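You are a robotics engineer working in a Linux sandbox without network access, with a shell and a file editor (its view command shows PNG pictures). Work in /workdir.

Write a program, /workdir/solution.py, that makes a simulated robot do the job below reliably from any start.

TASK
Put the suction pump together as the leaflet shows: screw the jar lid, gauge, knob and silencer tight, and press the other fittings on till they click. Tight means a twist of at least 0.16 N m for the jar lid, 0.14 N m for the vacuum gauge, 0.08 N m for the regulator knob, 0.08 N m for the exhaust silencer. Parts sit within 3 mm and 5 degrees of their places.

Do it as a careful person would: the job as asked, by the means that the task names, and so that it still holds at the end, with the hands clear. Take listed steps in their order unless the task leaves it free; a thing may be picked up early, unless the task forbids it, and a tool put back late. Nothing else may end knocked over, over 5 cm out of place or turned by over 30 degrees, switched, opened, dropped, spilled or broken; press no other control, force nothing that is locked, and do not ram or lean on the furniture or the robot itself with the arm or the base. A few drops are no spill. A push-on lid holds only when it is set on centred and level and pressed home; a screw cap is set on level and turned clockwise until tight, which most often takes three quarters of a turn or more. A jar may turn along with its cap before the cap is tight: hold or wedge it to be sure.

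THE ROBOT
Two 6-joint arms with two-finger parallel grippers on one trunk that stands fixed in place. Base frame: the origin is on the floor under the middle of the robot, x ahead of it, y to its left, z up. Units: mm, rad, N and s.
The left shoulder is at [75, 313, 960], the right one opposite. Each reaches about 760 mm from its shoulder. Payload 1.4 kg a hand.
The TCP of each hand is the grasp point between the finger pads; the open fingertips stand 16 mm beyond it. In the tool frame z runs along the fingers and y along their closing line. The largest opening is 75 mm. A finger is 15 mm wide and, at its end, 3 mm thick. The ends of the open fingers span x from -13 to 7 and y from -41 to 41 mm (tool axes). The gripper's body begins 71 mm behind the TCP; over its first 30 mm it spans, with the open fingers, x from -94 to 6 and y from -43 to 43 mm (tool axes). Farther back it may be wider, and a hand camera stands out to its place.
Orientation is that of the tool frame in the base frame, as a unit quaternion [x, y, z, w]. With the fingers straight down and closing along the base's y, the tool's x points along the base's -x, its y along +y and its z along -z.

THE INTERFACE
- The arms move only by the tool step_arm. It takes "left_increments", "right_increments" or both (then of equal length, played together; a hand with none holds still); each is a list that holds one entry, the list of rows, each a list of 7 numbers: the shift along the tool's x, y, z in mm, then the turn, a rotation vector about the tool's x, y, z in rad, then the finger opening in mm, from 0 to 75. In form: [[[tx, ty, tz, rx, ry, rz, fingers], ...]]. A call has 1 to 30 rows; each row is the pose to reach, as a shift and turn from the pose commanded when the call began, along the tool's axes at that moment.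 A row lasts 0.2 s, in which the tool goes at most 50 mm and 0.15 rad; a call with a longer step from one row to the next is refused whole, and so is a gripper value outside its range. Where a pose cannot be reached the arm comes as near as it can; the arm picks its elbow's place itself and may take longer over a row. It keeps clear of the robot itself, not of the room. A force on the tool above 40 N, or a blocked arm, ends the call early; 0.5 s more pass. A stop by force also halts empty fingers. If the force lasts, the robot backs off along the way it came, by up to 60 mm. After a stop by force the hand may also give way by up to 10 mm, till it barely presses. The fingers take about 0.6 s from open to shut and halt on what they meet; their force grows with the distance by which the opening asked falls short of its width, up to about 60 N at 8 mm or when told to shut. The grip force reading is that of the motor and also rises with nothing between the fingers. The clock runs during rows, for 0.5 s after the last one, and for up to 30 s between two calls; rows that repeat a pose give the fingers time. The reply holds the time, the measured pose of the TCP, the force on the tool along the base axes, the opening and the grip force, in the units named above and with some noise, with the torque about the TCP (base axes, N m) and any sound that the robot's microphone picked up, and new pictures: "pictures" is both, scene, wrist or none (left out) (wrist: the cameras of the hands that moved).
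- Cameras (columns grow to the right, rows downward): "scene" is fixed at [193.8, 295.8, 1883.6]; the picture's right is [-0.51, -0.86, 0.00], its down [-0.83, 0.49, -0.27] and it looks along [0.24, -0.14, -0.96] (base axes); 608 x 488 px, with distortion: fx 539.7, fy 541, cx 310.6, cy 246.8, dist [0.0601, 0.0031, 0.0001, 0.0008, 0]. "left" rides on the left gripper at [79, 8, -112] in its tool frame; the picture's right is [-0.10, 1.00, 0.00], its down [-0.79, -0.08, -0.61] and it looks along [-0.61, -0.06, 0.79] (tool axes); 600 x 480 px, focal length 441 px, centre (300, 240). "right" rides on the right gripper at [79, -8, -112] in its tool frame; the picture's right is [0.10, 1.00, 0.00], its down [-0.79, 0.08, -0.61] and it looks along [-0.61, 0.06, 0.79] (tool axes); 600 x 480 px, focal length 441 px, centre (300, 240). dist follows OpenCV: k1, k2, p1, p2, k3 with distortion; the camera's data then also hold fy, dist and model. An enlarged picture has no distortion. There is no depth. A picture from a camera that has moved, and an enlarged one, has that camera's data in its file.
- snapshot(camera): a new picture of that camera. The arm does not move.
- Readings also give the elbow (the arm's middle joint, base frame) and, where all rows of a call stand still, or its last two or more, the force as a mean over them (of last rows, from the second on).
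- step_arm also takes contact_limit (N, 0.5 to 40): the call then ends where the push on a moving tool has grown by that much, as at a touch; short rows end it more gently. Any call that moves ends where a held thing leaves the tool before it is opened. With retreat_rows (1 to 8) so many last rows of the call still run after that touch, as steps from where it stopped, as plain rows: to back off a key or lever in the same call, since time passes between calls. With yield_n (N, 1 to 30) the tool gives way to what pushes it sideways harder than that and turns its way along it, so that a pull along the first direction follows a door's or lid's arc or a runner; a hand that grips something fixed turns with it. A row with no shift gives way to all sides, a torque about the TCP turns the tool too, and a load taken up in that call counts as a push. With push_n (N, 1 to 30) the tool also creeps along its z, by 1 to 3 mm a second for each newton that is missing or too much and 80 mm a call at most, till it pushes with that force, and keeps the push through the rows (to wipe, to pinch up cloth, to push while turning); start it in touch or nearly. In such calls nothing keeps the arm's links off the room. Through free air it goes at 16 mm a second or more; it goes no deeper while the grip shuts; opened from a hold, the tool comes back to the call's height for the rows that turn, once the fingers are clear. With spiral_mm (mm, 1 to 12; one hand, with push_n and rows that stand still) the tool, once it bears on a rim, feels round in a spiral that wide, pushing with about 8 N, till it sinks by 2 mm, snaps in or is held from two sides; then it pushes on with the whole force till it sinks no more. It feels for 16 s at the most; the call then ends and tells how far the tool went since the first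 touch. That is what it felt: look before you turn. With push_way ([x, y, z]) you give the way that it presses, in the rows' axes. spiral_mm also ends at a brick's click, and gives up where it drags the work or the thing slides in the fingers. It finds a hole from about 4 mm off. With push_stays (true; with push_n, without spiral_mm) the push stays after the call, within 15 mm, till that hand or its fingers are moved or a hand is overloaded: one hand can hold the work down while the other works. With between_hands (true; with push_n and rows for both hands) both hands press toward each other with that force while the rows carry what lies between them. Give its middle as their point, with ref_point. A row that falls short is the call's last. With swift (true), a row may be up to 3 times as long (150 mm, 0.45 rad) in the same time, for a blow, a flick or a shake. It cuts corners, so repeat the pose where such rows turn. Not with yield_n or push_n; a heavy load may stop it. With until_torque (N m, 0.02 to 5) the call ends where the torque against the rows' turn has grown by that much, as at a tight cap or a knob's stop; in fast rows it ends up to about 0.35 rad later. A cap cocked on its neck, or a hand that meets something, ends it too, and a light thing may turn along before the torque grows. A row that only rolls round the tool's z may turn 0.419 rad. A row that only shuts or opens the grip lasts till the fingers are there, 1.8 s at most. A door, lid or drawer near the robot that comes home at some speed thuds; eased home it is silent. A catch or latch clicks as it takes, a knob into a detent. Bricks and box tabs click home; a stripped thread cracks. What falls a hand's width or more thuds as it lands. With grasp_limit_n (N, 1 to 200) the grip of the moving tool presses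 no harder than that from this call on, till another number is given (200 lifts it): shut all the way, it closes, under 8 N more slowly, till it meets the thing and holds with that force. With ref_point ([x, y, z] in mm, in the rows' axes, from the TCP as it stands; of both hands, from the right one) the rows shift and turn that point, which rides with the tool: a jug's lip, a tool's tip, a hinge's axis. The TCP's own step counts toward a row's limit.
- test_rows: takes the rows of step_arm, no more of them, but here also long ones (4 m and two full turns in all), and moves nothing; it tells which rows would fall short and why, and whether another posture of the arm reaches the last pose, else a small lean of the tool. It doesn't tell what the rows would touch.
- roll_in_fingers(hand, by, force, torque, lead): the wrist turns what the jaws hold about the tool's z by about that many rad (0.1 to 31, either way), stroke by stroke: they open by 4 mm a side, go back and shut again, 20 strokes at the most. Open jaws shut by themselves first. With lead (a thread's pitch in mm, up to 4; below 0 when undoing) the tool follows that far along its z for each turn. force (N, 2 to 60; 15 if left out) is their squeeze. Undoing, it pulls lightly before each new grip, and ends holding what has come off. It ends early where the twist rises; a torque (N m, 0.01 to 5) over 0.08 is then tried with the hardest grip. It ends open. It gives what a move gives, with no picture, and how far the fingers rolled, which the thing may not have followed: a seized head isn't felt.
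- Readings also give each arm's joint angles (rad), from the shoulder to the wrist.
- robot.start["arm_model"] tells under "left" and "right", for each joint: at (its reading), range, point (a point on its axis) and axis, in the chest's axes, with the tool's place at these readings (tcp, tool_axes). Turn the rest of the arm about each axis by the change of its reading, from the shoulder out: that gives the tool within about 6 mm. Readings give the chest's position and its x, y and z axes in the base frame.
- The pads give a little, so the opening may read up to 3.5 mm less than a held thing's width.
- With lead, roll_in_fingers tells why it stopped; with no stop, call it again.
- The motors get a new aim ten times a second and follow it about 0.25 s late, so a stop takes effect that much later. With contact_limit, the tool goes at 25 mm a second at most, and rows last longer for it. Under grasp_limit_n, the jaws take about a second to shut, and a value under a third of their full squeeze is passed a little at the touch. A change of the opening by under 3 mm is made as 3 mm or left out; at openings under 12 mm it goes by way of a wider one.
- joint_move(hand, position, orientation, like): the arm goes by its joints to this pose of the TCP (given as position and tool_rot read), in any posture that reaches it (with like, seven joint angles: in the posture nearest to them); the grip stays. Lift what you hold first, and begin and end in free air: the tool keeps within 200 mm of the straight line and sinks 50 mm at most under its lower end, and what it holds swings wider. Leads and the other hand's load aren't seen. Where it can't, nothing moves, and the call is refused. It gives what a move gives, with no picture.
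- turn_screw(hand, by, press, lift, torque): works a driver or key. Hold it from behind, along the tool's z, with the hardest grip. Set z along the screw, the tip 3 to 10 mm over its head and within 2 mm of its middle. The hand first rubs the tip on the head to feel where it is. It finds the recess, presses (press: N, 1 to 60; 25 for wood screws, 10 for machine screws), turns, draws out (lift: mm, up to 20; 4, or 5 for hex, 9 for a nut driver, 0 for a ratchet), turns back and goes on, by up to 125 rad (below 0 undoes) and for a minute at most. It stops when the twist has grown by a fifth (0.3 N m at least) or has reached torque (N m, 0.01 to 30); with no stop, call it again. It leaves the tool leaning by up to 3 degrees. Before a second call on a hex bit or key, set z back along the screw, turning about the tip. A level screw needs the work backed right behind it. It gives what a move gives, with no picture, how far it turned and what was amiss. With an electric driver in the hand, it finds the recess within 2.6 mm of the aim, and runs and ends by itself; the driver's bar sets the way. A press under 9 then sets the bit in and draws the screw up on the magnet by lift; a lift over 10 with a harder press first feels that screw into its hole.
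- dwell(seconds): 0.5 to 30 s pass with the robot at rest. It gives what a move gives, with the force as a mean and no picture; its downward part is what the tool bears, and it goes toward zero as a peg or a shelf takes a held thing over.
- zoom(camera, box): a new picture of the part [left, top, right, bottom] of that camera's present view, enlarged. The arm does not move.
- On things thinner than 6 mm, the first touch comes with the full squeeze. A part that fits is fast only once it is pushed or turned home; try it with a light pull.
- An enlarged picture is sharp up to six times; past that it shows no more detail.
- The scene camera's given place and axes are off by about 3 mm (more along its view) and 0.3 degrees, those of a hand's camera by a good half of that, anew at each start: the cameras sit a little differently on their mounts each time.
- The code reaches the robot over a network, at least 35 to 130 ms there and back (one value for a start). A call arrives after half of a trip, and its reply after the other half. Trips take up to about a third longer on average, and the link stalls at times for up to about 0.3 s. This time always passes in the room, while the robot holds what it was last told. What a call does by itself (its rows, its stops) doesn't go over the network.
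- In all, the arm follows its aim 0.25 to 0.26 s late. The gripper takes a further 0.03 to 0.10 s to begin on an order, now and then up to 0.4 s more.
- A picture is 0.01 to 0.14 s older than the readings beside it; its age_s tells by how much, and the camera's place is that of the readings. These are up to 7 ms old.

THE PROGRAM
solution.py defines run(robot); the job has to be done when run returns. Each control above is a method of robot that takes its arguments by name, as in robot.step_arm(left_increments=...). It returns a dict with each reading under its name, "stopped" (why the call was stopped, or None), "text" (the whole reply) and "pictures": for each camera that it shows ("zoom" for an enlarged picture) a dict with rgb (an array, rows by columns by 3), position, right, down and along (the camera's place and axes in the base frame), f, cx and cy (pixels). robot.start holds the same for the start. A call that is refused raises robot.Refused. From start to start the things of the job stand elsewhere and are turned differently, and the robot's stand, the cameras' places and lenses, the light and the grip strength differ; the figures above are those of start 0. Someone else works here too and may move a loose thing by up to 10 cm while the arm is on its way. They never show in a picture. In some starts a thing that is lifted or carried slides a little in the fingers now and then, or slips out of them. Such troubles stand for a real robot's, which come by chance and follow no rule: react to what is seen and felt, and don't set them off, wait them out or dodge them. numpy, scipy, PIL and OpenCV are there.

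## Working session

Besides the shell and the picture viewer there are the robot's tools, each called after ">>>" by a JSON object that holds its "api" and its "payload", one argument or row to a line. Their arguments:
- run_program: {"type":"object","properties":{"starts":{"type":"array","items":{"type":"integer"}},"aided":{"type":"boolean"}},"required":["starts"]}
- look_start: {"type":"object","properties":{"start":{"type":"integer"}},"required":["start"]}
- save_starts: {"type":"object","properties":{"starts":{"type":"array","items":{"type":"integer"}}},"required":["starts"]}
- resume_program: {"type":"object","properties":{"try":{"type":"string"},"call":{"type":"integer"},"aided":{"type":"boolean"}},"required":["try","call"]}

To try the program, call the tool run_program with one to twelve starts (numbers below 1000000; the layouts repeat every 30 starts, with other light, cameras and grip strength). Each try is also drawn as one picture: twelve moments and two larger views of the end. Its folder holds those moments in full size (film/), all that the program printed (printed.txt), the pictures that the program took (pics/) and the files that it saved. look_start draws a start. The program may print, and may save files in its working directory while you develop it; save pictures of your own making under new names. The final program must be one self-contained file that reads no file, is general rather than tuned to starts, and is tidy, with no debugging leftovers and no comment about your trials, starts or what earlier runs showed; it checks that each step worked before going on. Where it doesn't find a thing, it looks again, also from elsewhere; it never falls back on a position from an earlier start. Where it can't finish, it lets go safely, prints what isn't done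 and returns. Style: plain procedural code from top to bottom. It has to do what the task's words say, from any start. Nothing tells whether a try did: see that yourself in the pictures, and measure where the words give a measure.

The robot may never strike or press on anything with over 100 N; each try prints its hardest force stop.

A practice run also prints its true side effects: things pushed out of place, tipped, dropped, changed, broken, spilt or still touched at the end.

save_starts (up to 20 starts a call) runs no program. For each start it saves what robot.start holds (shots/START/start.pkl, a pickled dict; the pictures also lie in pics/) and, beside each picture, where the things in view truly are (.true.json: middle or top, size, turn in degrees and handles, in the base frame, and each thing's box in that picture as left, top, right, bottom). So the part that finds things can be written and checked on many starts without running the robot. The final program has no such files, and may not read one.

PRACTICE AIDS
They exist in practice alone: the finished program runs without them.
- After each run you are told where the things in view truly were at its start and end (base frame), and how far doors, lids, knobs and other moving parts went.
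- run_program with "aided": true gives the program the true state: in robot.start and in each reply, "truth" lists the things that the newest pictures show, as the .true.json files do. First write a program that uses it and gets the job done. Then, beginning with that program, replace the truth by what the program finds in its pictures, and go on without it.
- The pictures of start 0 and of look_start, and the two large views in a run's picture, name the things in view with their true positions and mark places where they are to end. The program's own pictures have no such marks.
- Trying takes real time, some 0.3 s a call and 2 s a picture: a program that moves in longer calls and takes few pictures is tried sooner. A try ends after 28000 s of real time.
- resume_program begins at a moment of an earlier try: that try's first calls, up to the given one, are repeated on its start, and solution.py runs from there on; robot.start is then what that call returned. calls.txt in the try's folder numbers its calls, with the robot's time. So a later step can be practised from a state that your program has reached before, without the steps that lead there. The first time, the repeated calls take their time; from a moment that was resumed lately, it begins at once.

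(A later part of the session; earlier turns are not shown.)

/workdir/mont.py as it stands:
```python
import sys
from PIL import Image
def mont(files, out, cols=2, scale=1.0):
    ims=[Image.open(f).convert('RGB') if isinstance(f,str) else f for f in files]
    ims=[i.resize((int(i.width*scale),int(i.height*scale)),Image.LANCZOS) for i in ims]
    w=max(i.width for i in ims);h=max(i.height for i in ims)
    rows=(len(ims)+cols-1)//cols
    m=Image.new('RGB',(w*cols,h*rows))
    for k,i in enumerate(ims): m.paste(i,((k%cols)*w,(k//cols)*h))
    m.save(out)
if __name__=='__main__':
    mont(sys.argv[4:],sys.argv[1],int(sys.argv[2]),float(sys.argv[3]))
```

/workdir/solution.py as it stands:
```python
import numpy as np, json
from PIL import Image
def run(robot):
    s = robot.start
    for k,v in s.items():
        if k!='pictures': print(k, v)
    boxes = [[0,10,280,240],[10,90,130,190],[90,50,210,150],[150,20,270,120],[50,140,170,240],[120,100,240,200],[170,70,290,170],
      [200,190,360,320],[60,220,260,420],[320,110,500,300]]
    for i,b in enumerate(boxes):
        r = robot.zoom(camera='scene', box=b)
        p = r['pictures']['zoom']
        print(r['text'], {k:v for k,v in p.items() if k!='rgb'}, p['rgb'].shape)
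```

View /workdir/v/a.png

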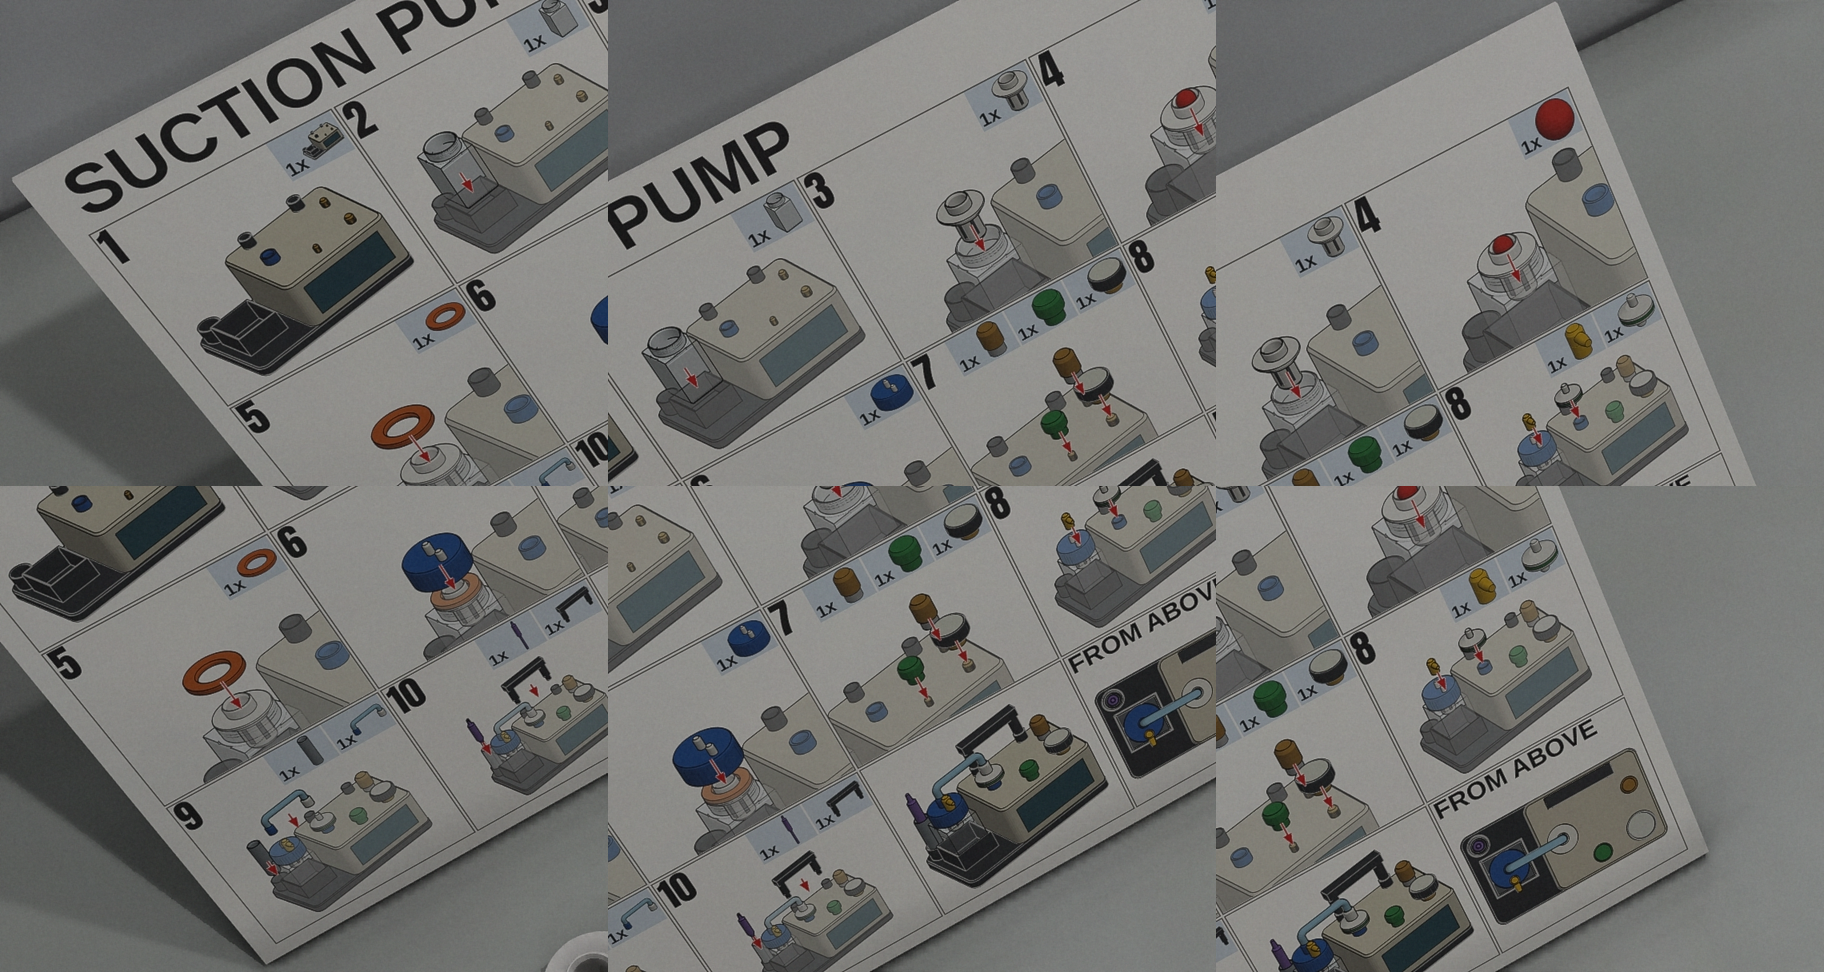

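View /workdir/v/b.png

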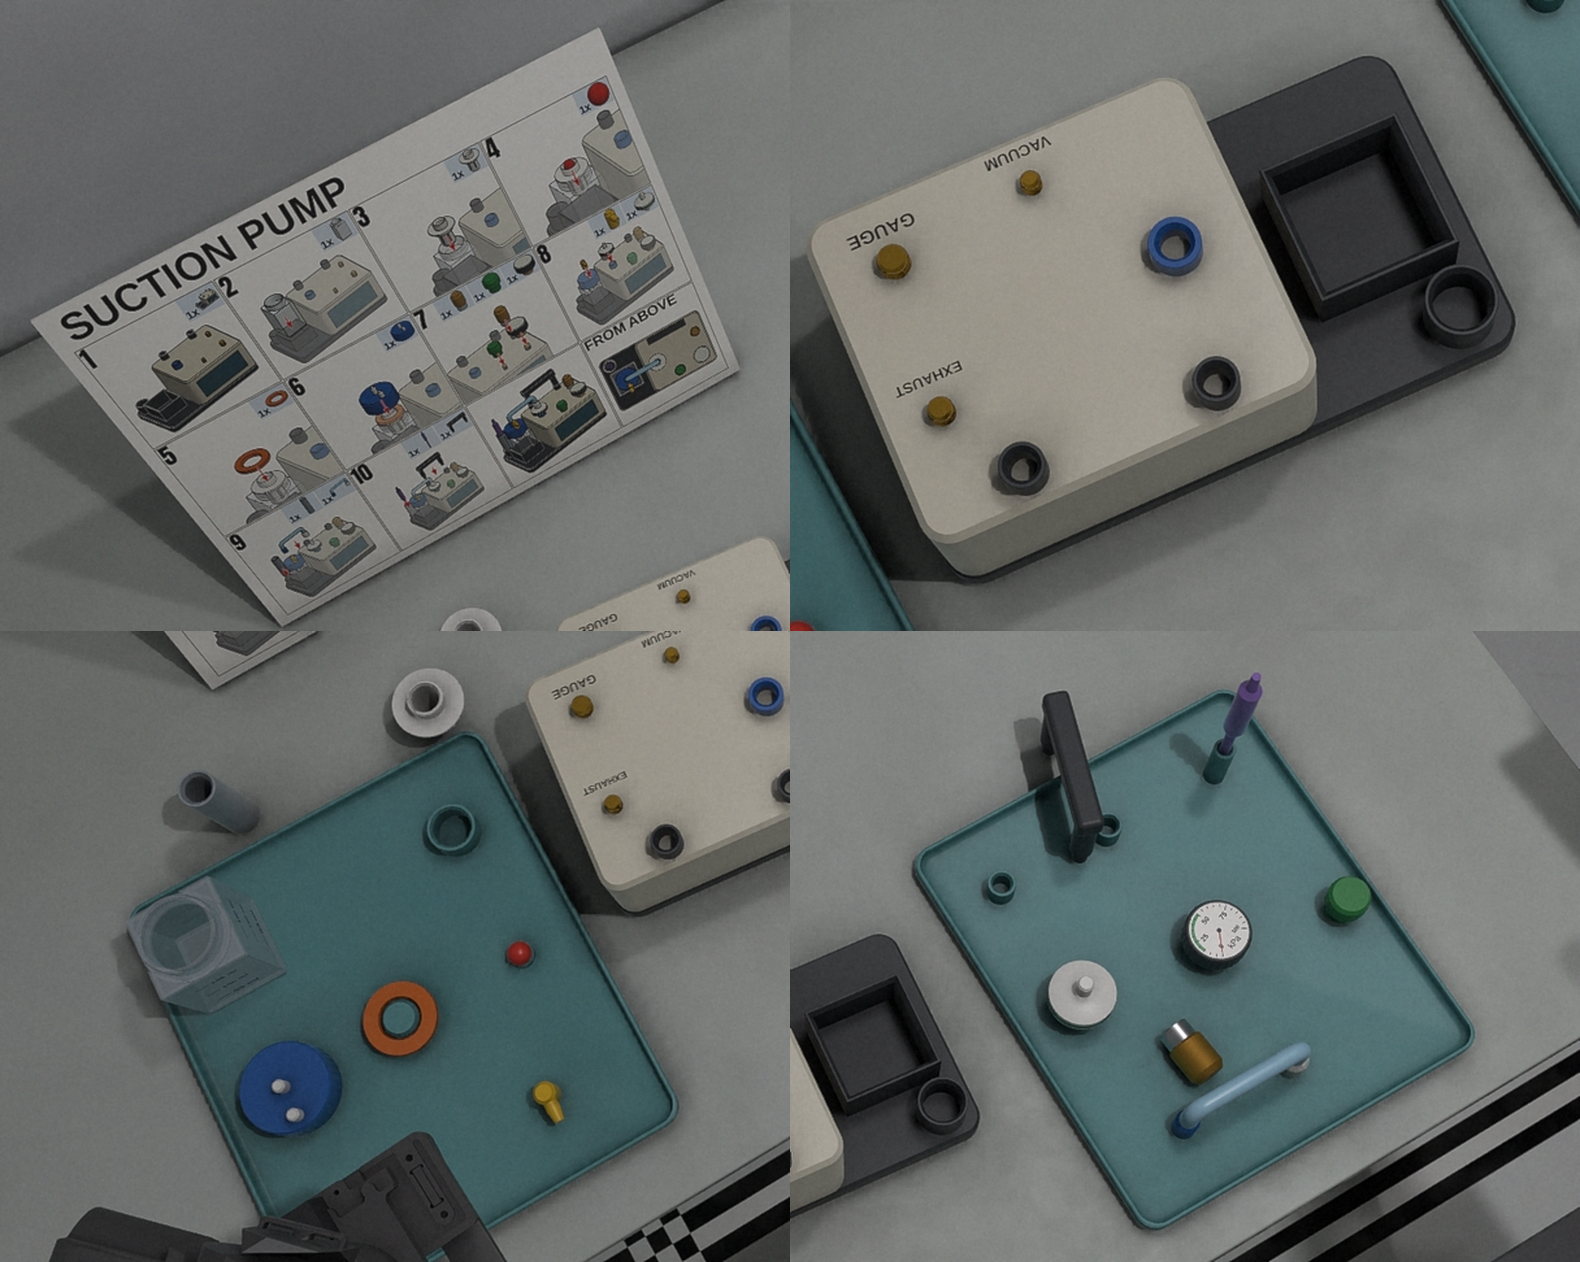

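```bash
cd /workdir; python3 mont.py v/a.png 3 1 shots/{1,2,3,4,5,6,7,8,9}/pics/000_scene.png; python3 mont.py v/b.png 3 1 shots/{10,11,12,13,14,15,16,17,18}/pics/000_scene.png; python3 - <<'EOF'
import json,pickle,collections
D=collections.defaultdict(list)
for s in range(20):
    t=json.load(open(f'shots/{s}/pics/000_scene.true.json'))['things']
    for x in t: D[x['name']].append((s,x))
    st=pickle.load(open(f'shots/{s}/start.pkl','rb'))
    p=st['pictures']['scene']
    print(s,len(t),p['position'],p['along'],p['f'],st['left_position'],st['right_position'],st['chest position'],st['chest axes'][0])
for n,l in D.items():
    print(n, set(tuple(x['size']) for s,x in l))
    print('   ', '; '.join(f"{s}:{int(x['centre'][0])},{int(x['centre'][1])},{int(x['centre'][2])} y{int(x['yaw'])}"+(f" T{x['tilt']}" if x['tilt'] else '') for s,x in l))
EOF
```

```text
0 16 [ 193.8  295.8 1883.6] [ 0.2352 -0.1393 -0.9619] 539.7 [237.5, 497.0, 996.3] [285.1, -429.0, 996.1] [-0.0, 0.0, 960.0] [1.0, -0.0004, 0.0]
1 16 [  35.9 -683.6 1240.6] [ 0.5898  0.6915 -0.4171] 585.6 [290.1, 423.1, 1019.4] [324.3, -227.6, 997.2] [-0.0, -0.1, 960.0] [1.0, -0.0004, 0.0]
2 16 [ -182.9 -1397.9  1542.9] [ 0.3443  0.8381 -0.4232] 649.9 [301.2, 393.0, 994.4] [313.1, -294.1, 1029.5] [-0.0, 0.1, 960.0] [1.0, -0.0004, 0.0]
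3 16 [-374.6 -963.1 1248.8] [ 0.583   0.7585 -0.291 ] 649.9 [258.3, 467.9, 996.9] [269.3, -457.2, 996.1] [-0.0, -0.1, 960.0] [1.0, -0.0004, 0.0]
4 16 [ 194.5 -855.6 1130.9] [ 0.3172  0.8835 -0.3446] 583.9 [295.3, 407.6, 1016.9] [340.7, -269.6, 998.1] [-0.0, -0.0, 959.9] [1.0, -0.0004, 0.0]
5 16 [  20.7    7.7 1490. ] [ 0.5029  0.0576 -0.8624] 291.8 [288.8, 421.6, 996.7] [319.8, -231.2, 997.7] [0.1, 0.2, 960.0] [1.0, -0.0004, 0.0]
6 16 [ 206.6  216.3 1808.4] [ 0.2895 -0.1692 -0.9421] 493.0 [277.4, 443.8, 996.8] [281.6, -178.7, 997.6] [-0.0, 0.2, 960.0] [1.0, -0.0004, 0.0]
7 15 [-495.6 -858.3 2217.1] [ 0.4747  0.4585 -0.7513] 649.9 [289.7, 413.6, 997.1] [222.9, -503.4, 995.3] [-0.0, 0.1, 960.1] [1.0, -0.0004, 0.0]
8 16 [ 148.5  415.2 1818.2] [ 0.1978 -0.3071 -0.9309] 418.7 [283.9, 174.1, 997.4] [309.8, -118.3, 998.0] [0.2, 0.1, 960.0] [1.0, -0.0004, 0.0]
9 16 [    6.1 -1095.5  1316.1] [ 0.3835  0.8511 -0.3586] 649.9 [282.9, 430.3, 995.8] [291.7, -157.6, 997.9] [0.1, -0.0, 960.2] [1.0, -0.0004, 0.0]
10 16 [ 190.9 -879.1 1087.9] [ 0.2615  0.933  -0.2471] 648.5 [292.8, 409.5, 996.8] [310.1, -243.8, 1028.8] [-0.1, 0.0, 960.0] [1.0, -0.0004, 0.0]
11 16 [-352.4 -977.3 1422.5] [ 0.5338  0.746  -0.3982] 649.9 [251.2, 482.3, 996.2] [275.9, -445.1, 996.2] [0.1, -0.0, 960.0] [1.0, -0.0004, 0.0]
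12 16 [ 153.5   79.8 1891.9] [ 0.235  -0.0827 -0.9685] 447.6 [267.5, 458.9, 997.3] [258.0, -466.7, 995.0] [-0.0, -0.0, 960.1] [1.0, -0.0004, 0.0]
13 16 [  91.3 -795.  1272.5] [ 0.3426  0.8039 -0.4863] 495.2 [289.1, 415.8, 997.0] [323.0, -227.5, 997.8] [0.1, 0.0, 960.0] [1.0, -0.0004, 0.0]
14 16 [  -35.1 -1079.2  1146.3] [ 0.4113  0.8854 -0.2165] 649.9 [281.5, 438.5, 995.7] [321.9, -228.4, 997.8] [0.0, 0.1, 959.9] [1.0, -0.0004, 0.0]
15 16 [ -457.7 -1405.7  1532.2] [ 0.4516  0.811  -0.3719] 649.9 [247.1, 483.1, 996.0] [278.2, -443.7, 994.4] [-0.0, 0.0, 959.9] [1.0, -0.0004, 0.0]
16 16 [ 260.   295.1 1840.2] [ 0.2092 -0.2284 -0.9508] 460.2 [307.5, 124.3, 997.9] [290.4, -160.4, 998.2] [-0.2, -0.1, 959.9] [1.0, -0.0004, 0.0]
17 16 [   25.3 -1107.7  1418.8] [ 0.3524  0.8133 -0.4629] 649.9 [296.8, 402.2, 998.0] [320.1, -230.8, 997.7] [0.0, -0.1, 959.9] [1.0, -0.0004, 0.0]
18 16 [-503.5 -958.9 1241.1] [ 0.6639  0.6926 -0.2821] 649.9 [288.9, 422.7, 996.1] [229.9, -498.0, 996.9] [0.1, -0.1, 960.0] [1.0, -0.0004, 0.0]
19 16 [ 424.4 -742.  1261.2] [-0.0116  0.8872 -0.4612] 529.3 [260.5, 464.8, 994.0] [306.3, -125.5, 997.9] [-0.1, 0.0, 959.9] [1.0, -0.0004, 0.0]
pump unit {(270.0, 150.0, 119.0)}
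    0:487,197,799 y84; 1:488,46,799 y144; 2:493,-3,799 y-87; 3:513,153,799 y-150; 4:524,-1,799 y-12; 5:518,47,799 y18; 6:484,79,799 y173; 7:382,15,799 y172; 8:404,151,799 y36; 9:585,19,799 y161; 10:507,21,799 y-164; 11:346,140,799 y-90; 12:529,104,799 y84; 13:415,39,799 y152; 14:443,102,799 y-101; 15:427,141,799 y159; 16:435,71,799 y18; 17:437,19,799 y171; 18:431,28,799 y21; 19:445,160,799 y-83
collection jar {(56.0, 56.0, 100.0)}
    0:541,573,794 y-91; 1:596,397,794 y-113; 2:477,376,794 y-99; 3:520,437,794 y-99; 4:594,403,794 y-99; 5:527,337,794 y34; 6:596,481,794 y-90; 7:479,422,794 y-65; 8:421,553,794 y-93; 9:584,443,794 y-86; 10:521,344,794 y-158; 11:485,534,794 y-91; 12:524,505,794 y-88; 13:451,351,794 y-160; 14:504,487,794 y-87; 15:420,502,794 y-90; 16:535,432,794 y123; 17:486,395,794 y-91; 18:534,407,794 y179; 19:486,523,794 y106
float cage {(48.0, 48.0, 48.0)}
    0:619,381,764 y95; 1:581,309,768 y79; 2:591,189,764 y2; 3:641,378,764 y146; 5:645,234,764 y175; 6:671,360,764 y-154; 7:568,438,764 y-167; 8:445,405,768 y74; 9:571,350,768 y134; 10:637,393,764 y-87; 11:584,394,764 y103; 12:641,304,764 y43; 13:464,436,768 y-77; 14:547,316,768 y-16; 15:555,475,764 y-31; 16:642,317,764 y-3; 17:614,238,764 y-22; 18:518,279,768 y8; 19:602,365,764 y37
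float ball {(16.0, 16.0, 16.0)}
    0:444,409,753 y-91; 2:393,211,753 y-89; 3:441,360,753 y-87; 4:474,255,753 y-99; 5:439,260,753 y-92; 6:500,316,753 y-90; 7:407,254,753 y-88; 8:316,393,753 y-93; 9:500,272,753 y-86; 10:435,231,753 y-91; 11:388,370,753 y-91; 12:434,337,753 y-88; 13:355,256,753 y-93; 14:417,318,753 y-87; 15:326,336,753 y-90; 16:422,286,753 y-94; 17:390,231,753 y-91; 18:448,265,753 y-90; 19:384,365,753 y-90
jar gasket {(48.0, 48.0, 5.0)}
    0:445,494,756 y-91; 1:498,350,756 y-90; 2:391,296,756 y-89; 3:436,444,756 y-87; 4:488,339,756 y-99; 5:443,345,756 y-92; 6:501,401,756 y-90; 7:403,338,756 y-88; 8:321,478,756 y-93; 9:495,356,756 y-86; 10:437,316,756 y-91; 11:389,455,756 y-91; 12:432,422,756 y-88; 13:359,341,756 y-93; 14:413,403,756 y-87; 15:325,421,756 y-90; 16:428,371,756 y-94; 17:390,316,756 y-91; 18:448,350,756 y-90; 19:383,450,756 y-90
wand holster {(24.0, 24.0, 85.0)}
    0:625,528,783 y-80; 1:687,375,783 y67; 2:572,285,783 y10; 3:624,527,783 y62; 4:595,296,786 y-11; 5:626,292,783 y-173; 6:689,282,783 y-169; 7:534,323,786 y34; 8:530,361,783 y-147; 9:722,303,783 y153; 10:700,325,783 y39; 11:584,568,783 y-152; 12:548,419,786 y-51; 13:557,339,783 y34; 14:549,430,786 y-90; 15:427,392,786 y-150; 16:628,501,783 y179; 17:530,323,786 y28; 18:620,431,783 y-88; 19:589,489,783 y105
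suction wand {(15.0, 15.0, 138.0)}
    0:534,-198,813 y-91; 1:615,-339,813 y-84; 2:486,-383,813 y-92; 3:584,-230,813 y-87; 4:553,-385,813 y-90; 5:551,-322,813 y-86; 6:601,-289,813 y-84; 8:457,-238,813 y-90; 9:603,-335,813 y-90; 10:553,-335,813 y-90; 11:549,-235,813 y-89; 12:553,-285,813 y-90; 13:463,-347,813 y-87; 14:542,-305,813 y-87; 15:479,-215,813 y-80; 16:529,-296,813 y-95; 17:519,-397,813 y-92; 18:536,-331,813 y-89; 19:480,-253,813 y-97
jar lid {(58.0, 58.0, 40.0)}
    0:441,574,764 y-91; 1:493,430,764 y-90; 2:384,376,764 y-89; 3:426,524,764 y-87; 4:496,419,764 y-99; 5:441,425,764 y-92; 6:496,481,764 y-90; 7:395,418,764 y-88; 8:321,558,764 y-93; 9:484,436,764 y-86; 10:433,396,764 y-91; 11:385,535,764 y-91; 12:424,502,764 y-88; 13:358,422,764 y-93; 14:404,483,764 y-87; 15:320,501,764 y-90; 16:428,451,764 y-94; 17:386,396,764 y-91; 18:443,430,764 y-90; 19:378,530,764 y-90
patient elbow {(14.0, 27.0, 26.0)}
    0:348,435,757 y-91; 1:402,290,757 y-90; 2:296,234,757 y-89; 3:343,379,757 y-87; 4:383,296,757 y-99; 5:344,289,757 y-92; 6:404,342,757 y-90; 7:309,274,757 y-88; 8:222,424,757 y-93; 9:403,290,757 y-86; 10:339,258,757 y-91; 11:292,396,757 y-91; 12:337,360,757 y-88; 13:260,286,757 y-93; 14:319,338,757 y-87; 15:229,360,757 y-90; 16:328,317,757 y-94; 17:293,257,757 y-91; 18:352,290,757 y-90; 19:287,390,757 y-90
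bacteria filter {(44.0, 44.0, 46.0)}
    0:440,-27,768 y-91; 1:465,-260,767 y140; 2:509,-324,763 y48 T45; 3:576,-104,767 y-139; 4:458,-215,768 y-90; 5:461,-268,767 y162; 6:492,-283,767 y-43; 8:310,-78,767 y84; 9:465,-191,767 y3; 10:411,-368,767 y149; 11:421,-60,767 y45; 12:505,-131,767 y-87; 13:394,-186,767 y164; 14:407,-211,767 y152; 15:357,-63,768 y-80; 16:463,-147,767 y153; 17:429,-224,768 y-92; 18:322,-163,767 y-57; 19:445,-66,767 y-6
link pipe {(100.0, 18.0, 48.0)}
    0:335,-83,768 y-90; 1:404,-248,768 y-84; 2:302,-277,752 y170 T97; 3:390,-260,752 y2 T97; 4:355,-230,752 y-31 T97; 5:304,-252,766 y-115 T3; 6:408,-236,752 y3 T97; 7:263,-246,766 y-60 T3; 8:368,-270,766 y59 T3; 9:400,-359,766 y-119 T3; 10:378,-251,752 y48 T97; 11:380,-163,752 y-71 T97; 12:582,-256,766 y179 T3; 13:340,-313,752 y97 T97; 14:300,-191,766 y167 T3; 15:222,-116,766 y-10 T3; 16:421,-298,752 y-177 T97; 17:309,-241,752 y-98 T97; 18:331,-370,766 y-61 T3; 19:302,-132,752 y123 T97
vacuum gauge {(44.0, 44.0, 30.0)}
    0:431,-126,759 y-71; 1:554,-253,759 y28; 2:394,-295,759 y-92; 3:483,-135,759 y-123; 4:495,-306,759 y158; 5:388,-258,759 y-56; 6:506,-184,759 y-171; 7:441,-311,759 y-92; 8:412,-62,759 y12; 9:551,-262,759 y-167; 10:490,-305,759 y-96; 11:457,-202,759 y120; 12:484,-212,759 y-57; 13:253,-362,759 y-147; 14:334,-306,759 y104; 15:349,-157,759 y-103; 16:316,-304,759 y-11; 17:370,-257,759 y177; 18:411,-277,759 y-166; 19:283,-231,759 y162
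regulator knob {(28.0, 28.0, 28.0)}
    0:408,-216,758 y30; 1:538,-370,758 y169; 2:434,-369,758 y99; 3:348,-207,758 y94; 4:333,-390,758 y81; 5:483,-359,758 y18; 6:427,-153,758 y97; 7:330,-326,758 y-52; 8:417,-172,758 y-34; 9:367,-251,758 y-85; 10:510,-230,758 y105; 11:311,-100,758 y74; 12:414,-263,758 y171; 13:414,-340,758 y130; 14:538,-264,758 y82; 15:498,-126,758 y-131; 16:401,-161,758 y153; 17:364,-360,758 y-166; 18:422,-362,758 y-124; 19:382,-267,758 y-157
exhaust silencer {(25.0, 25.0, 40.0)}
    0:373,-70,756 y-84 T90; 1:453,-324,756 y158 T90; 2:379,-237,757 y94 T90; 3:419,-73,756 y55 T90; 4:414,-408,757 y84 T90; 5:360,-157,757 y-25 T90; 6:559,-314,756 y-33 T90; 7:368,-188,757 y16 T90; 8:276,-161,756 y12 T90; 9:531,-167,756 y-167 T90; 10:391,-159,756 y62 T90; 11:526,-161,757 y-153 T90; 12:574,-299,757 y148 T90; 13:293,-220,757 y135 T90; 14:405,-295,757 y-90 T90; 15:312,-229,756 y92 T90; 16:490,-215,756 y163 T90; 17:317,-351,756 y92 T90; 18:560,-291,756 y172 T90; 19:490,-215,756 y43 T90
carrying handle {(102.0, 18.0, 65.0)}
    0:570,-99,775 y161 T3; 1:639,-173,775 y-7 T3; 2:453,-278,752 y-86 T88; 3:507,-228,752 y166 T88; 4:577,-336,766 y-67 T100; 5:587,-162,775 y-118 T3; 6:601,-124,775 y21 T3; 7:545,-185,775 y35 T3; 8:502,-126,775 y-45 T3; 9:541,-361,775 y105 T3; 10:553,-205,777 y-90; 11:523,-62,752 y-4 T88; 12:318,-312,775 y11 T3; 13:500,-192,775 y-124 T3; 14:556,-209,775 y21 T3; 15:446,-122,752 y-123 T88; 16:539,-167,777 y-95; 17:464,-357,752 y179 T88; 18:533,-201,777 y-89; 19:496,-124,777 y-97
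jar tray {(260.0, 300.0, 24.0)}
    0:450,494,752 y-91; 1:503,350,752 y-90; 2:396,297,752 y-89; 3:441,445,752 y-87; 4:493,338,752 y-99; 7:408,339,752 y-88; 10:442,316,752 y-91; 11:394,455,752 y-91; 12:437,422,752 y-88; 15:330,421,752 y-90; 18:453,350,752 y-90
fittings tray {(260.0, 300.0, 44.0)}
    1:506,-266,762 y-84; 4:453,-300,762 y-90; 5:446,-244,762 y-86; 6:492,-215,762 y-84; 7:412,-254,762 y-92; 8:357,-153,762 y-90; 9:503,-250,762 y-90; 13:359,-267,762 y-87; 14:438,-225,762 y-87; 16:436,-203,762 y-95; 17:421,-309,762 y-92; 19:391,-156,762 y-97
```

View /workdir/v/a.png

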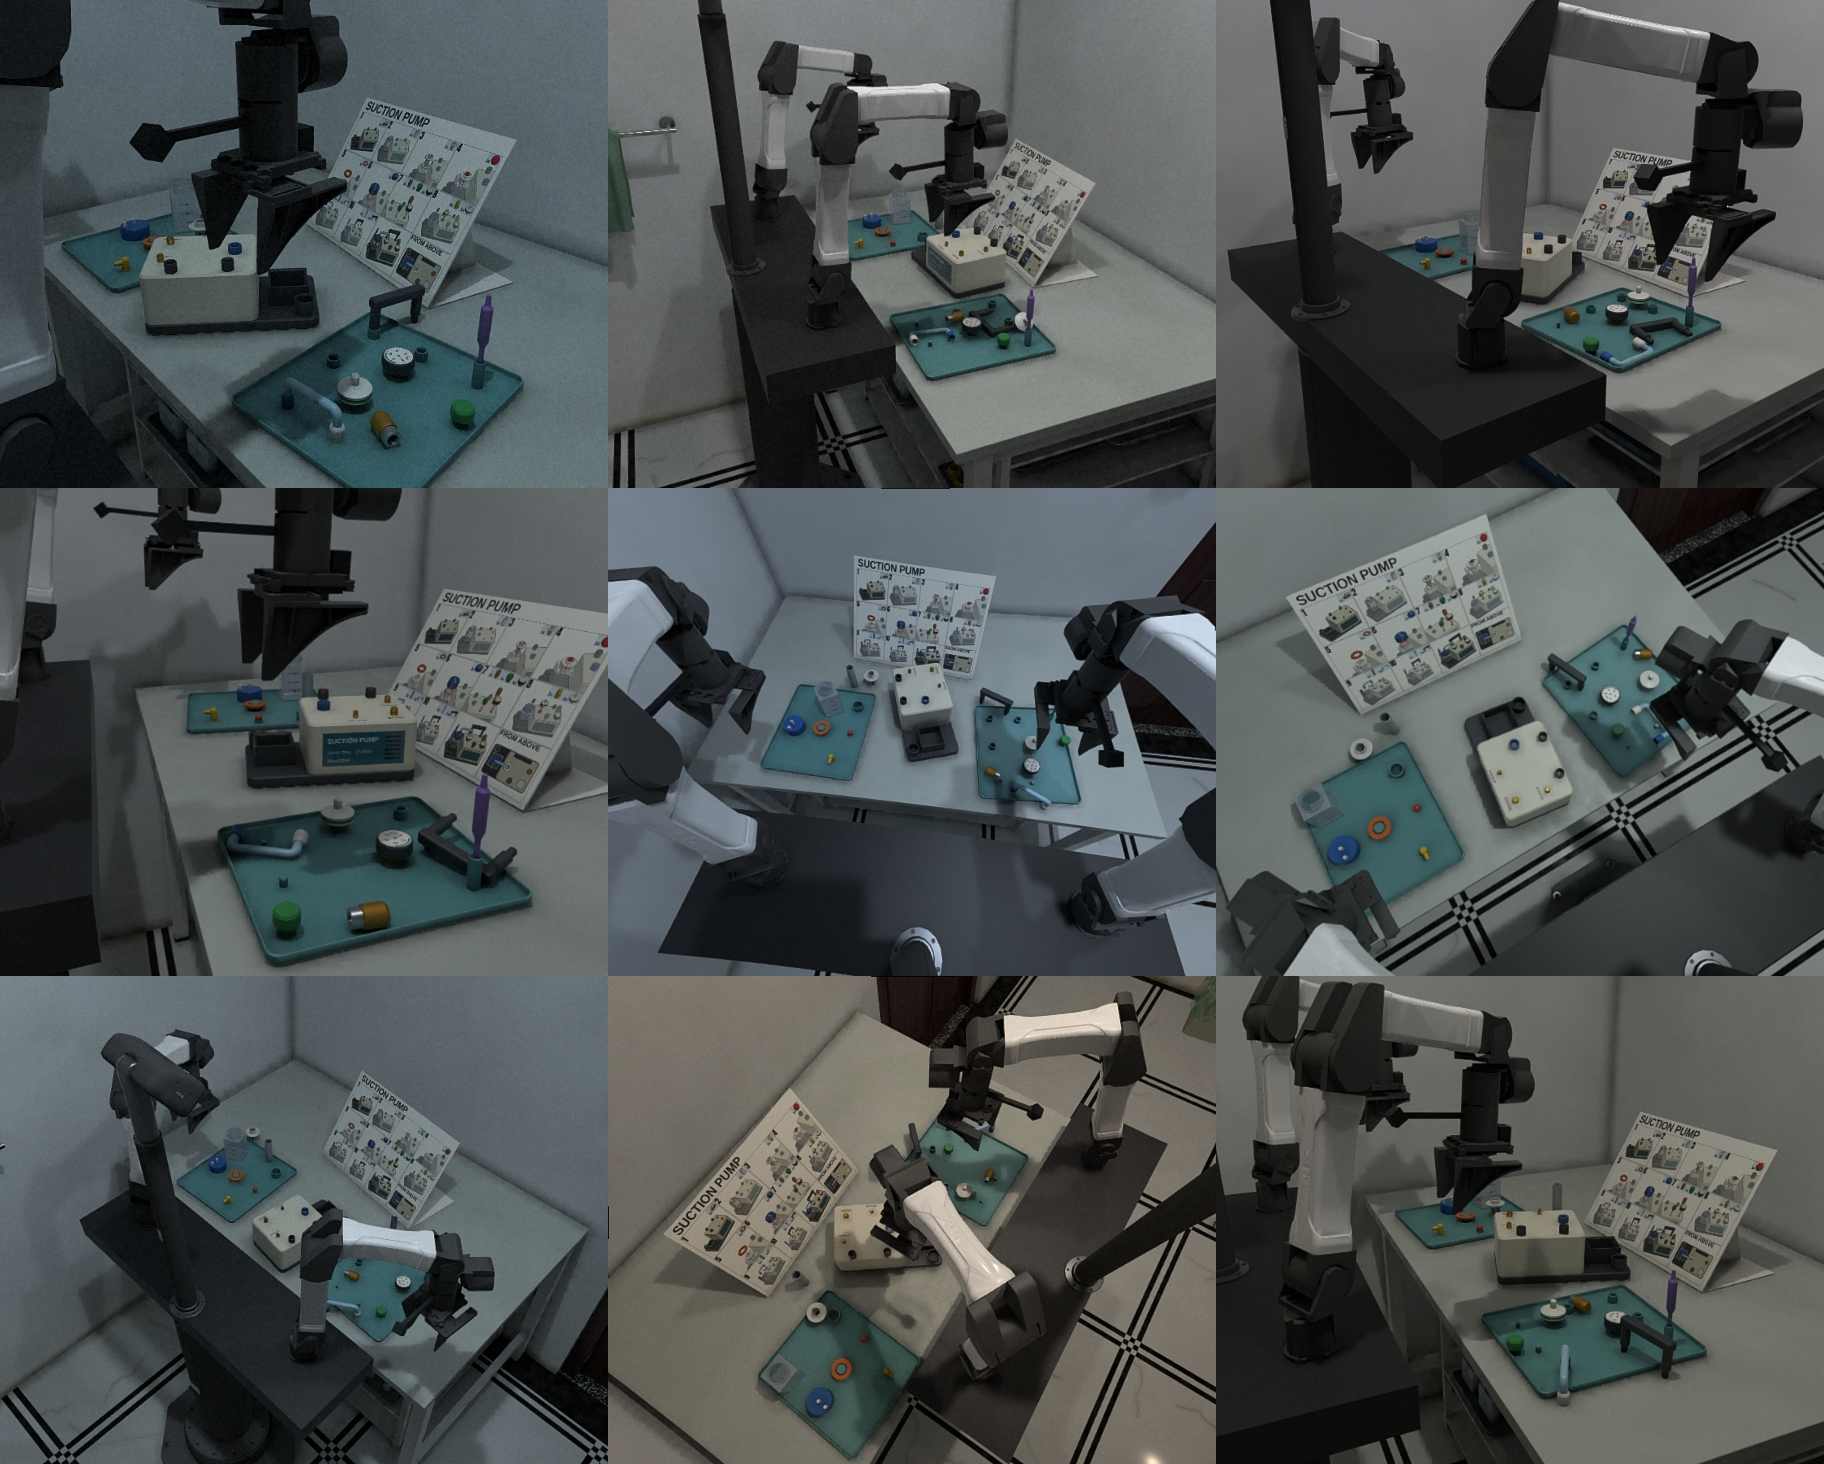

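View /workdir/v/b.png

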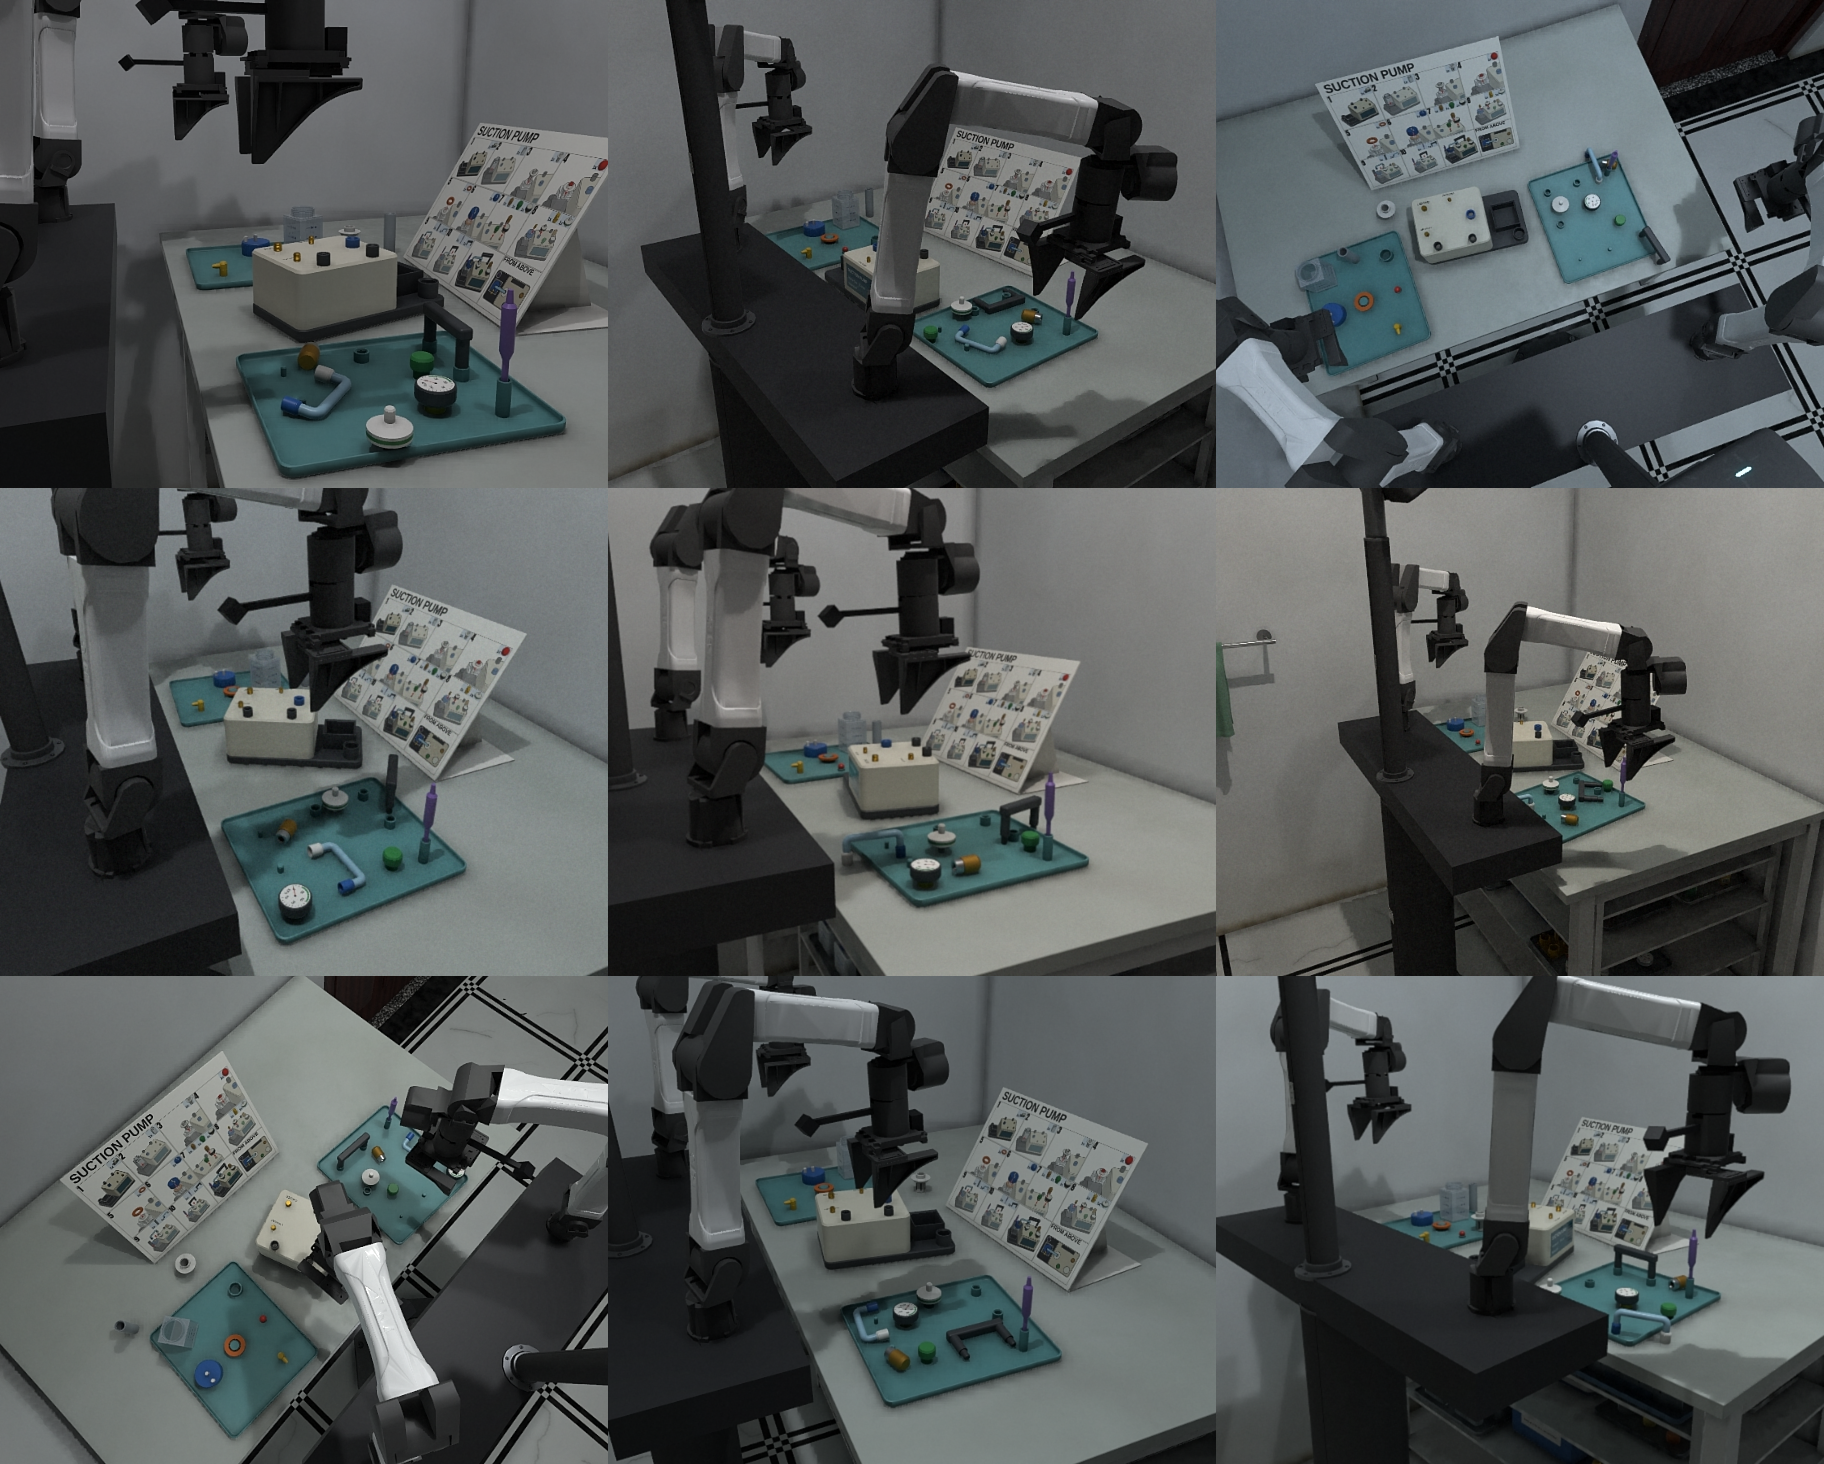

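```bash
cd /workdir; python3 - <<'EOF'
import pickle,numpy as np
from scipy.spatial.transform import Rotation as Ro
np.set_printoptions(precision=3,suppress=True,linewidth=160)
for s in [0,1,8]:
  st=pickle.load(open(f'shots/{s}/start.pkl','rb'))
  for h in ['left','right']:
    m=st['arm_model'][h]
    at=np.array(m['at']);P=np.array(m['point']);A=np.array(m['axis'])
    q=np.array([0,0,0,np.pi/2,0,np.pi/2,0])
    R=np.eye(3);t=np.zeros(3);out=[]
    for i in range(7):
        if i==2: continue
        p=R@P[i]+t;a=R@A[i]/np.linalg.norm(A[i])
        out.append((p,a))
        r=Ro.from_rotvec(a*(q[i]-at[i])).as_matrix()
        R=r@R;t=r@(t-p)+p
    if s==0:
        for p,a in out: print(p,a)
    print(s,h,R@np.array(m['tcp'])+t,(R@np.array(m['tool_axes']).T).T.ravel())
EOF
python3 -c "
import cv2,scipy,numpy,PIL;print(cv2.__version__,scipy.__version__,numpy.__version__,PIL.__version__)"; which gcc g++ cc; python3 -c "import matplotlib" ; lscpu | egrep 'Model name|Flags' | cut -c1-200; df -h /workdir | tail -1
```

```text
[ 60.  300.  -40.9] [ 0.  0. -1.]
[ 79.981 299.964   0.   ] [-0.  1.  0.]
[ 80.035 299.929 263.956] [-0.  1.  0.]
[325.01  300.038 323.926] [-0.  1.  0.]
[398.945 299.991 363.417] [0. 0. 1.]
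[434.312 299.984 323.943] [-1. -0. -0.]
0 left [565.314 299.97  279.919] [-0.  0. -1. -0.  1.  0.  1.  0.  0.]
[  60.  -300.   -40.9] [0. 0. 1.]
[  79.949 -299.975    0.   ] [-0.  1.  0.]
[  80.013 -300.01   263.981] [-0.  1. -0.]
[ 324.947 -299.959  324.014] [-0.  1.  0.]
[ 398.939 -300.025  363.553] [ 0.  0. -1.]
[ 434.251 -299.984  324.021] [ 1. -0.  0.]
0 right [ 565.293 -299.956  280.019] [-0.  0. -1.  0.  1. -0.  1. -0.  0.]
1 left [565.314 299.936 279.945] [-0.  0. -1.  0.  1.  0.  1.  0. -0.]
1 right [ 565.236 -300.006  279.958] [-0. -0. -1.  0.  1. -0.  1. -0. -0.]
8 left [565.282 299.984 280.02 ] [ 0. -0. -1. -0.  1. -0.  1. -0.  0.]
8 right [ 565.328 -299.989  279.966] [ 0.  0. -1.  0.  1.  0.  1.  0. -0.]
4.12.0 1.16.1 2.3.5 12.3.0
/dev/vda        252G  1.4G   80G   2% /which: no gcc in (/usr/local/sbin:/usr/local/bin:/usr/sbin:/usr/bin:/sbin:/bin)
which: no g++ in (/usr/local/sbin:/usr/local/bin:/usr/sbin:/usr/bin:/sbin:/bin)
which: no cc in (/usr/local/sbin:/usr/local/bin:/usr/sbin:/usr/bin:/sbin:/bin)
Traceback (most recent call last):
  File "<string>", line 1, in <module>
    import matplotlib
ModuleNotFoundError: No module named 'matplotlib'
bash: lscpu: command not found
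```

```bash
cd /workdir; mkdir -p dev; cat > dev/base0.py <<'EOF'
import numpy as np, pickle, time, os, sys
from scipy.spatial.transform import Rotation as Ro
np.set_printoptions(precision=3,suppress=True,linewidth=200)
SIDE={'left':1,'right':-1}
LO=np.array([-2.58309,-1.53589,0.03491,-1.53589,0.03491,-2.05949])
HI=np.array([3.01942,2.05949,3.05433,1.53589,3.10669,2.05949])
R0=np.array([[0,0,1.],[0,1,0],[-1,0,0]])
def rx(a): c,s=np.cos(a),np.sin(a); return np.array([[1,0,0],[0,c,-s],[0,s,c]])
def ry(a): c,s=np.cos(a),np.sin(a); return np.array([[c,0,s],[0,1,0],[-s,0,c]])
def rz(a): c,s=np.cos(a),np.sin(a); return np.array([[c,-s,0],[s,c,0],[0,0,1]])
def pose(R,p):
    T=np.eye(4);T[:3,:3]=R;T[:3,3]=p;return T
def inv(T): return pose(T[:3,:3].T,-T[:3,:3].T@T[:3,3])
def fk(h,q):
    s=SIDE[h]
    R=rz(-s*q[0]);p=np.array([60,300*s,960.])+R@[20,0,0]
    R=R@ry(q[1]);p=p+R@[0,0,264]
    R=R@ry(q[2]-np.pi/2);p=p+R@[245,0,60]
    R=R@ry(q[3]);p=p+R@[74,0,0]
    R=R@rz(s*(q[4]-np.pi/2))@rx(-s*q[5])@R0
    return pose(R,p+R@[44,0,166.3])
def ik(h,T):
    s=SIDE[h];R=T[:3,:3]
    w=T[:3,3]-R@[44,0,166.3]-[60,300*s,960.]
    a=np.arctan2(w[1],w[0])
    M=rz(-a)@R@R0.T
    b=np.arcsin(np.clip(M[1,0],-1,1));pit=np.arctan2(-M[2,0],M[0,0]);c=np.arctan2(-M[1,2],M[1,1])
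    r=np.hypot(w[0],w[1])-20-74*np.cos(pit);z=w[2]+74*np.sin(pit)
    l1,l2=264,np.hypot(245,60);d=np.hypot(r,z)
    if d>l1+l2: return None
    e=np.arccos((d*d-l1*l1-l2*l2)/(2*l1*l2))
    q2=np.arctan2(r,z)-np.arctan2(l2*np.sin(e),l1+l2*np.cos(e))
    q3=e+np.arctan2(60,245)
    q=np.array([-s*a,q2,q3,pit-q2-q3+np.pi/2,np.pi/2+s*b,-s*c])
    return q
def ok(q,m=0.03): return q is not None and (q>LO+m).all() and (q<HI-m).all()
DOWN=np.diag([-1.,1,-1])
S={'cmd':{},'grip':{'left':75,'right':75},'log':[]}
def meas(r,h): return pose(Ro.from_quat(r[h+'_tool_rot']).as_matrix(),r[h+'_position'])
def joints(r,h): return np.delete(r[h+'_joint angles'],2)
def init(robot):
    S['robot']=robot;S['r']=robot.start
    for h in SIDE: S['cmd'][h]=meas(robot.start,h)
def rows(h,Ts,grip=None,**kw):
    if grip is not None: S['grip'][h]=grip
    out=[]
    for T in Ts:
        D=inv(S['cmd'][h])@T
        out.append([*map(float,D[:3,3]),*map(float,Ro.from_matrix(D[:3,:3]).as_rotvec()),float(S['grip'][h])])
    t0=time.time()
    r=S['robot'].step_arm(**{h+'_increments':[out]},**kw)
    S['cmd'][h]=Ts[-1];S['r']=r
    S['log'].append(dict(h=h,cmd=Ts[-1],r=r,kw=kw,real=time.time()-t0))
    if r['stopped']: print('STOP',r['stopped'])
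    return r
def interp(A,B,mm=40,rad=0.13):
    rv=Ro.from_matrix(A[:3,:3].T@B[:3,:3]).as_rotvec();d=B[:3,3]-A[:3,3]
    n=int(max(1,np.ceil(np.linalg.norm(d)/mm),np.ceil(np.linalg.norm(rv)/rad)))
    return [pose(A[:3,:3]@Ro.from_rotvec(rv*k/n).as_matrix(),A[:3,3]+d*k/n) for k in range(1,n+1)]
def move(h,T,mm=40,rad=0.13,hold=0,**kw):
    Ts=interp(S['cmd'][h],T,mm,rad)+[T]*hold
    while len(Ts)>30:
        rows(h,Ts[:30],**{k:v for k,v in kw.items() if k!='pictures'});Ts=Ts[30:]
    return rows(h,Ts,**kw)
def movej(h,T,hold=0,**kw):
    qa=ik(h,S['cmd'][h]);qb=ik(h,T)
    n=1
    while True:
        Ts=[fk(h,qa+(qb-qa)*k/n) for k in range(n+1)]
        if all(len(interp(a,b,45,0.14))==1 for a,b in zip(Ts,Ts[1:])): break
        n+=1
    Ts=Ts[1:]+[T]*hold
    while len(Ts)>30:
        rows(h,Ts[:30]);Ts=Ts[30:]
    return rows(h,Ts,**kw)
def save(name='log.pkl'):
    pickle.dump(S['log'],open(name,'wb'))
EOF
cat dev/base0.py > solution.py; cat >> solution.py <<'EOF'
def run(robot):
    init(robot)
    print(os.getcwd(), os.path.exists('/workdir/dev/base0.py'), os.cpu_count())
    rng=np.random.default_rng(0)
    t0=time.time()
    tr={t['name']:t for t in robot.start['truth']}
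    pc=np.array(tr['pump unit']['centre'])
    for h in SIDE:
        s=SIDE[h]
        home=S['cmd'][h]
        print(fk(h,joints(robot.start,h))[:3,3]-home[:3,3], ik(h,home)-joints(robot.start,h))
        n=0
        while n<22:
            R=rz(rng.uniform(-3.1,3.1))@DOWN
            R=Ro.from_rotvec([*rng.normal(0,0.25,2),0]).as_matrix()@R
            along=R@np.array([-0.35,-0.05*s,0.93])
            cam=pc+[0,0,40]-along*rng.uniform(230,340)
            T=pose(R,cam-R@[79,8*s,-112])
            if not ok(ik(h,T),0.08) or T[2,3]<930 or T[0,3]>540: continue
            n+=1
            r=movej(h,T,hold=2,pictures='wrist')
            print(h,n,round(r['t'],1),round(time.time()-t0,1),ik(h,T),(joints(r,h)-ik(h,T))*1000,meas(r,h)[:3,3]-T[:3,3],fk(h,joints(r,h))[:3,3]-meas(r,h)[:3,3],r[h+'_wrist_force'])
        movej(h,home)
    print(r['text'])
    h='left'
    T=pose(DOWN,[430,330,950]);movej(h,T,hold=2)
    for ax in range(3):
        for d in [1,1,1,1,2,2,2,-1,-1,-1,-1,-2,-2,-2]:
            T=T.copy();T[ax,3]+=d
            r=rows(h,[T])
            print(ax,T[:3,3],meas(r,h)[:3,3],(joints(r,h)-ik(h,T))*1000,r[h+'_wrist_force'],r[h+'_moment'])
    print(time.time()-t0)
    save()
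EOF
```

```text
(no output)
```

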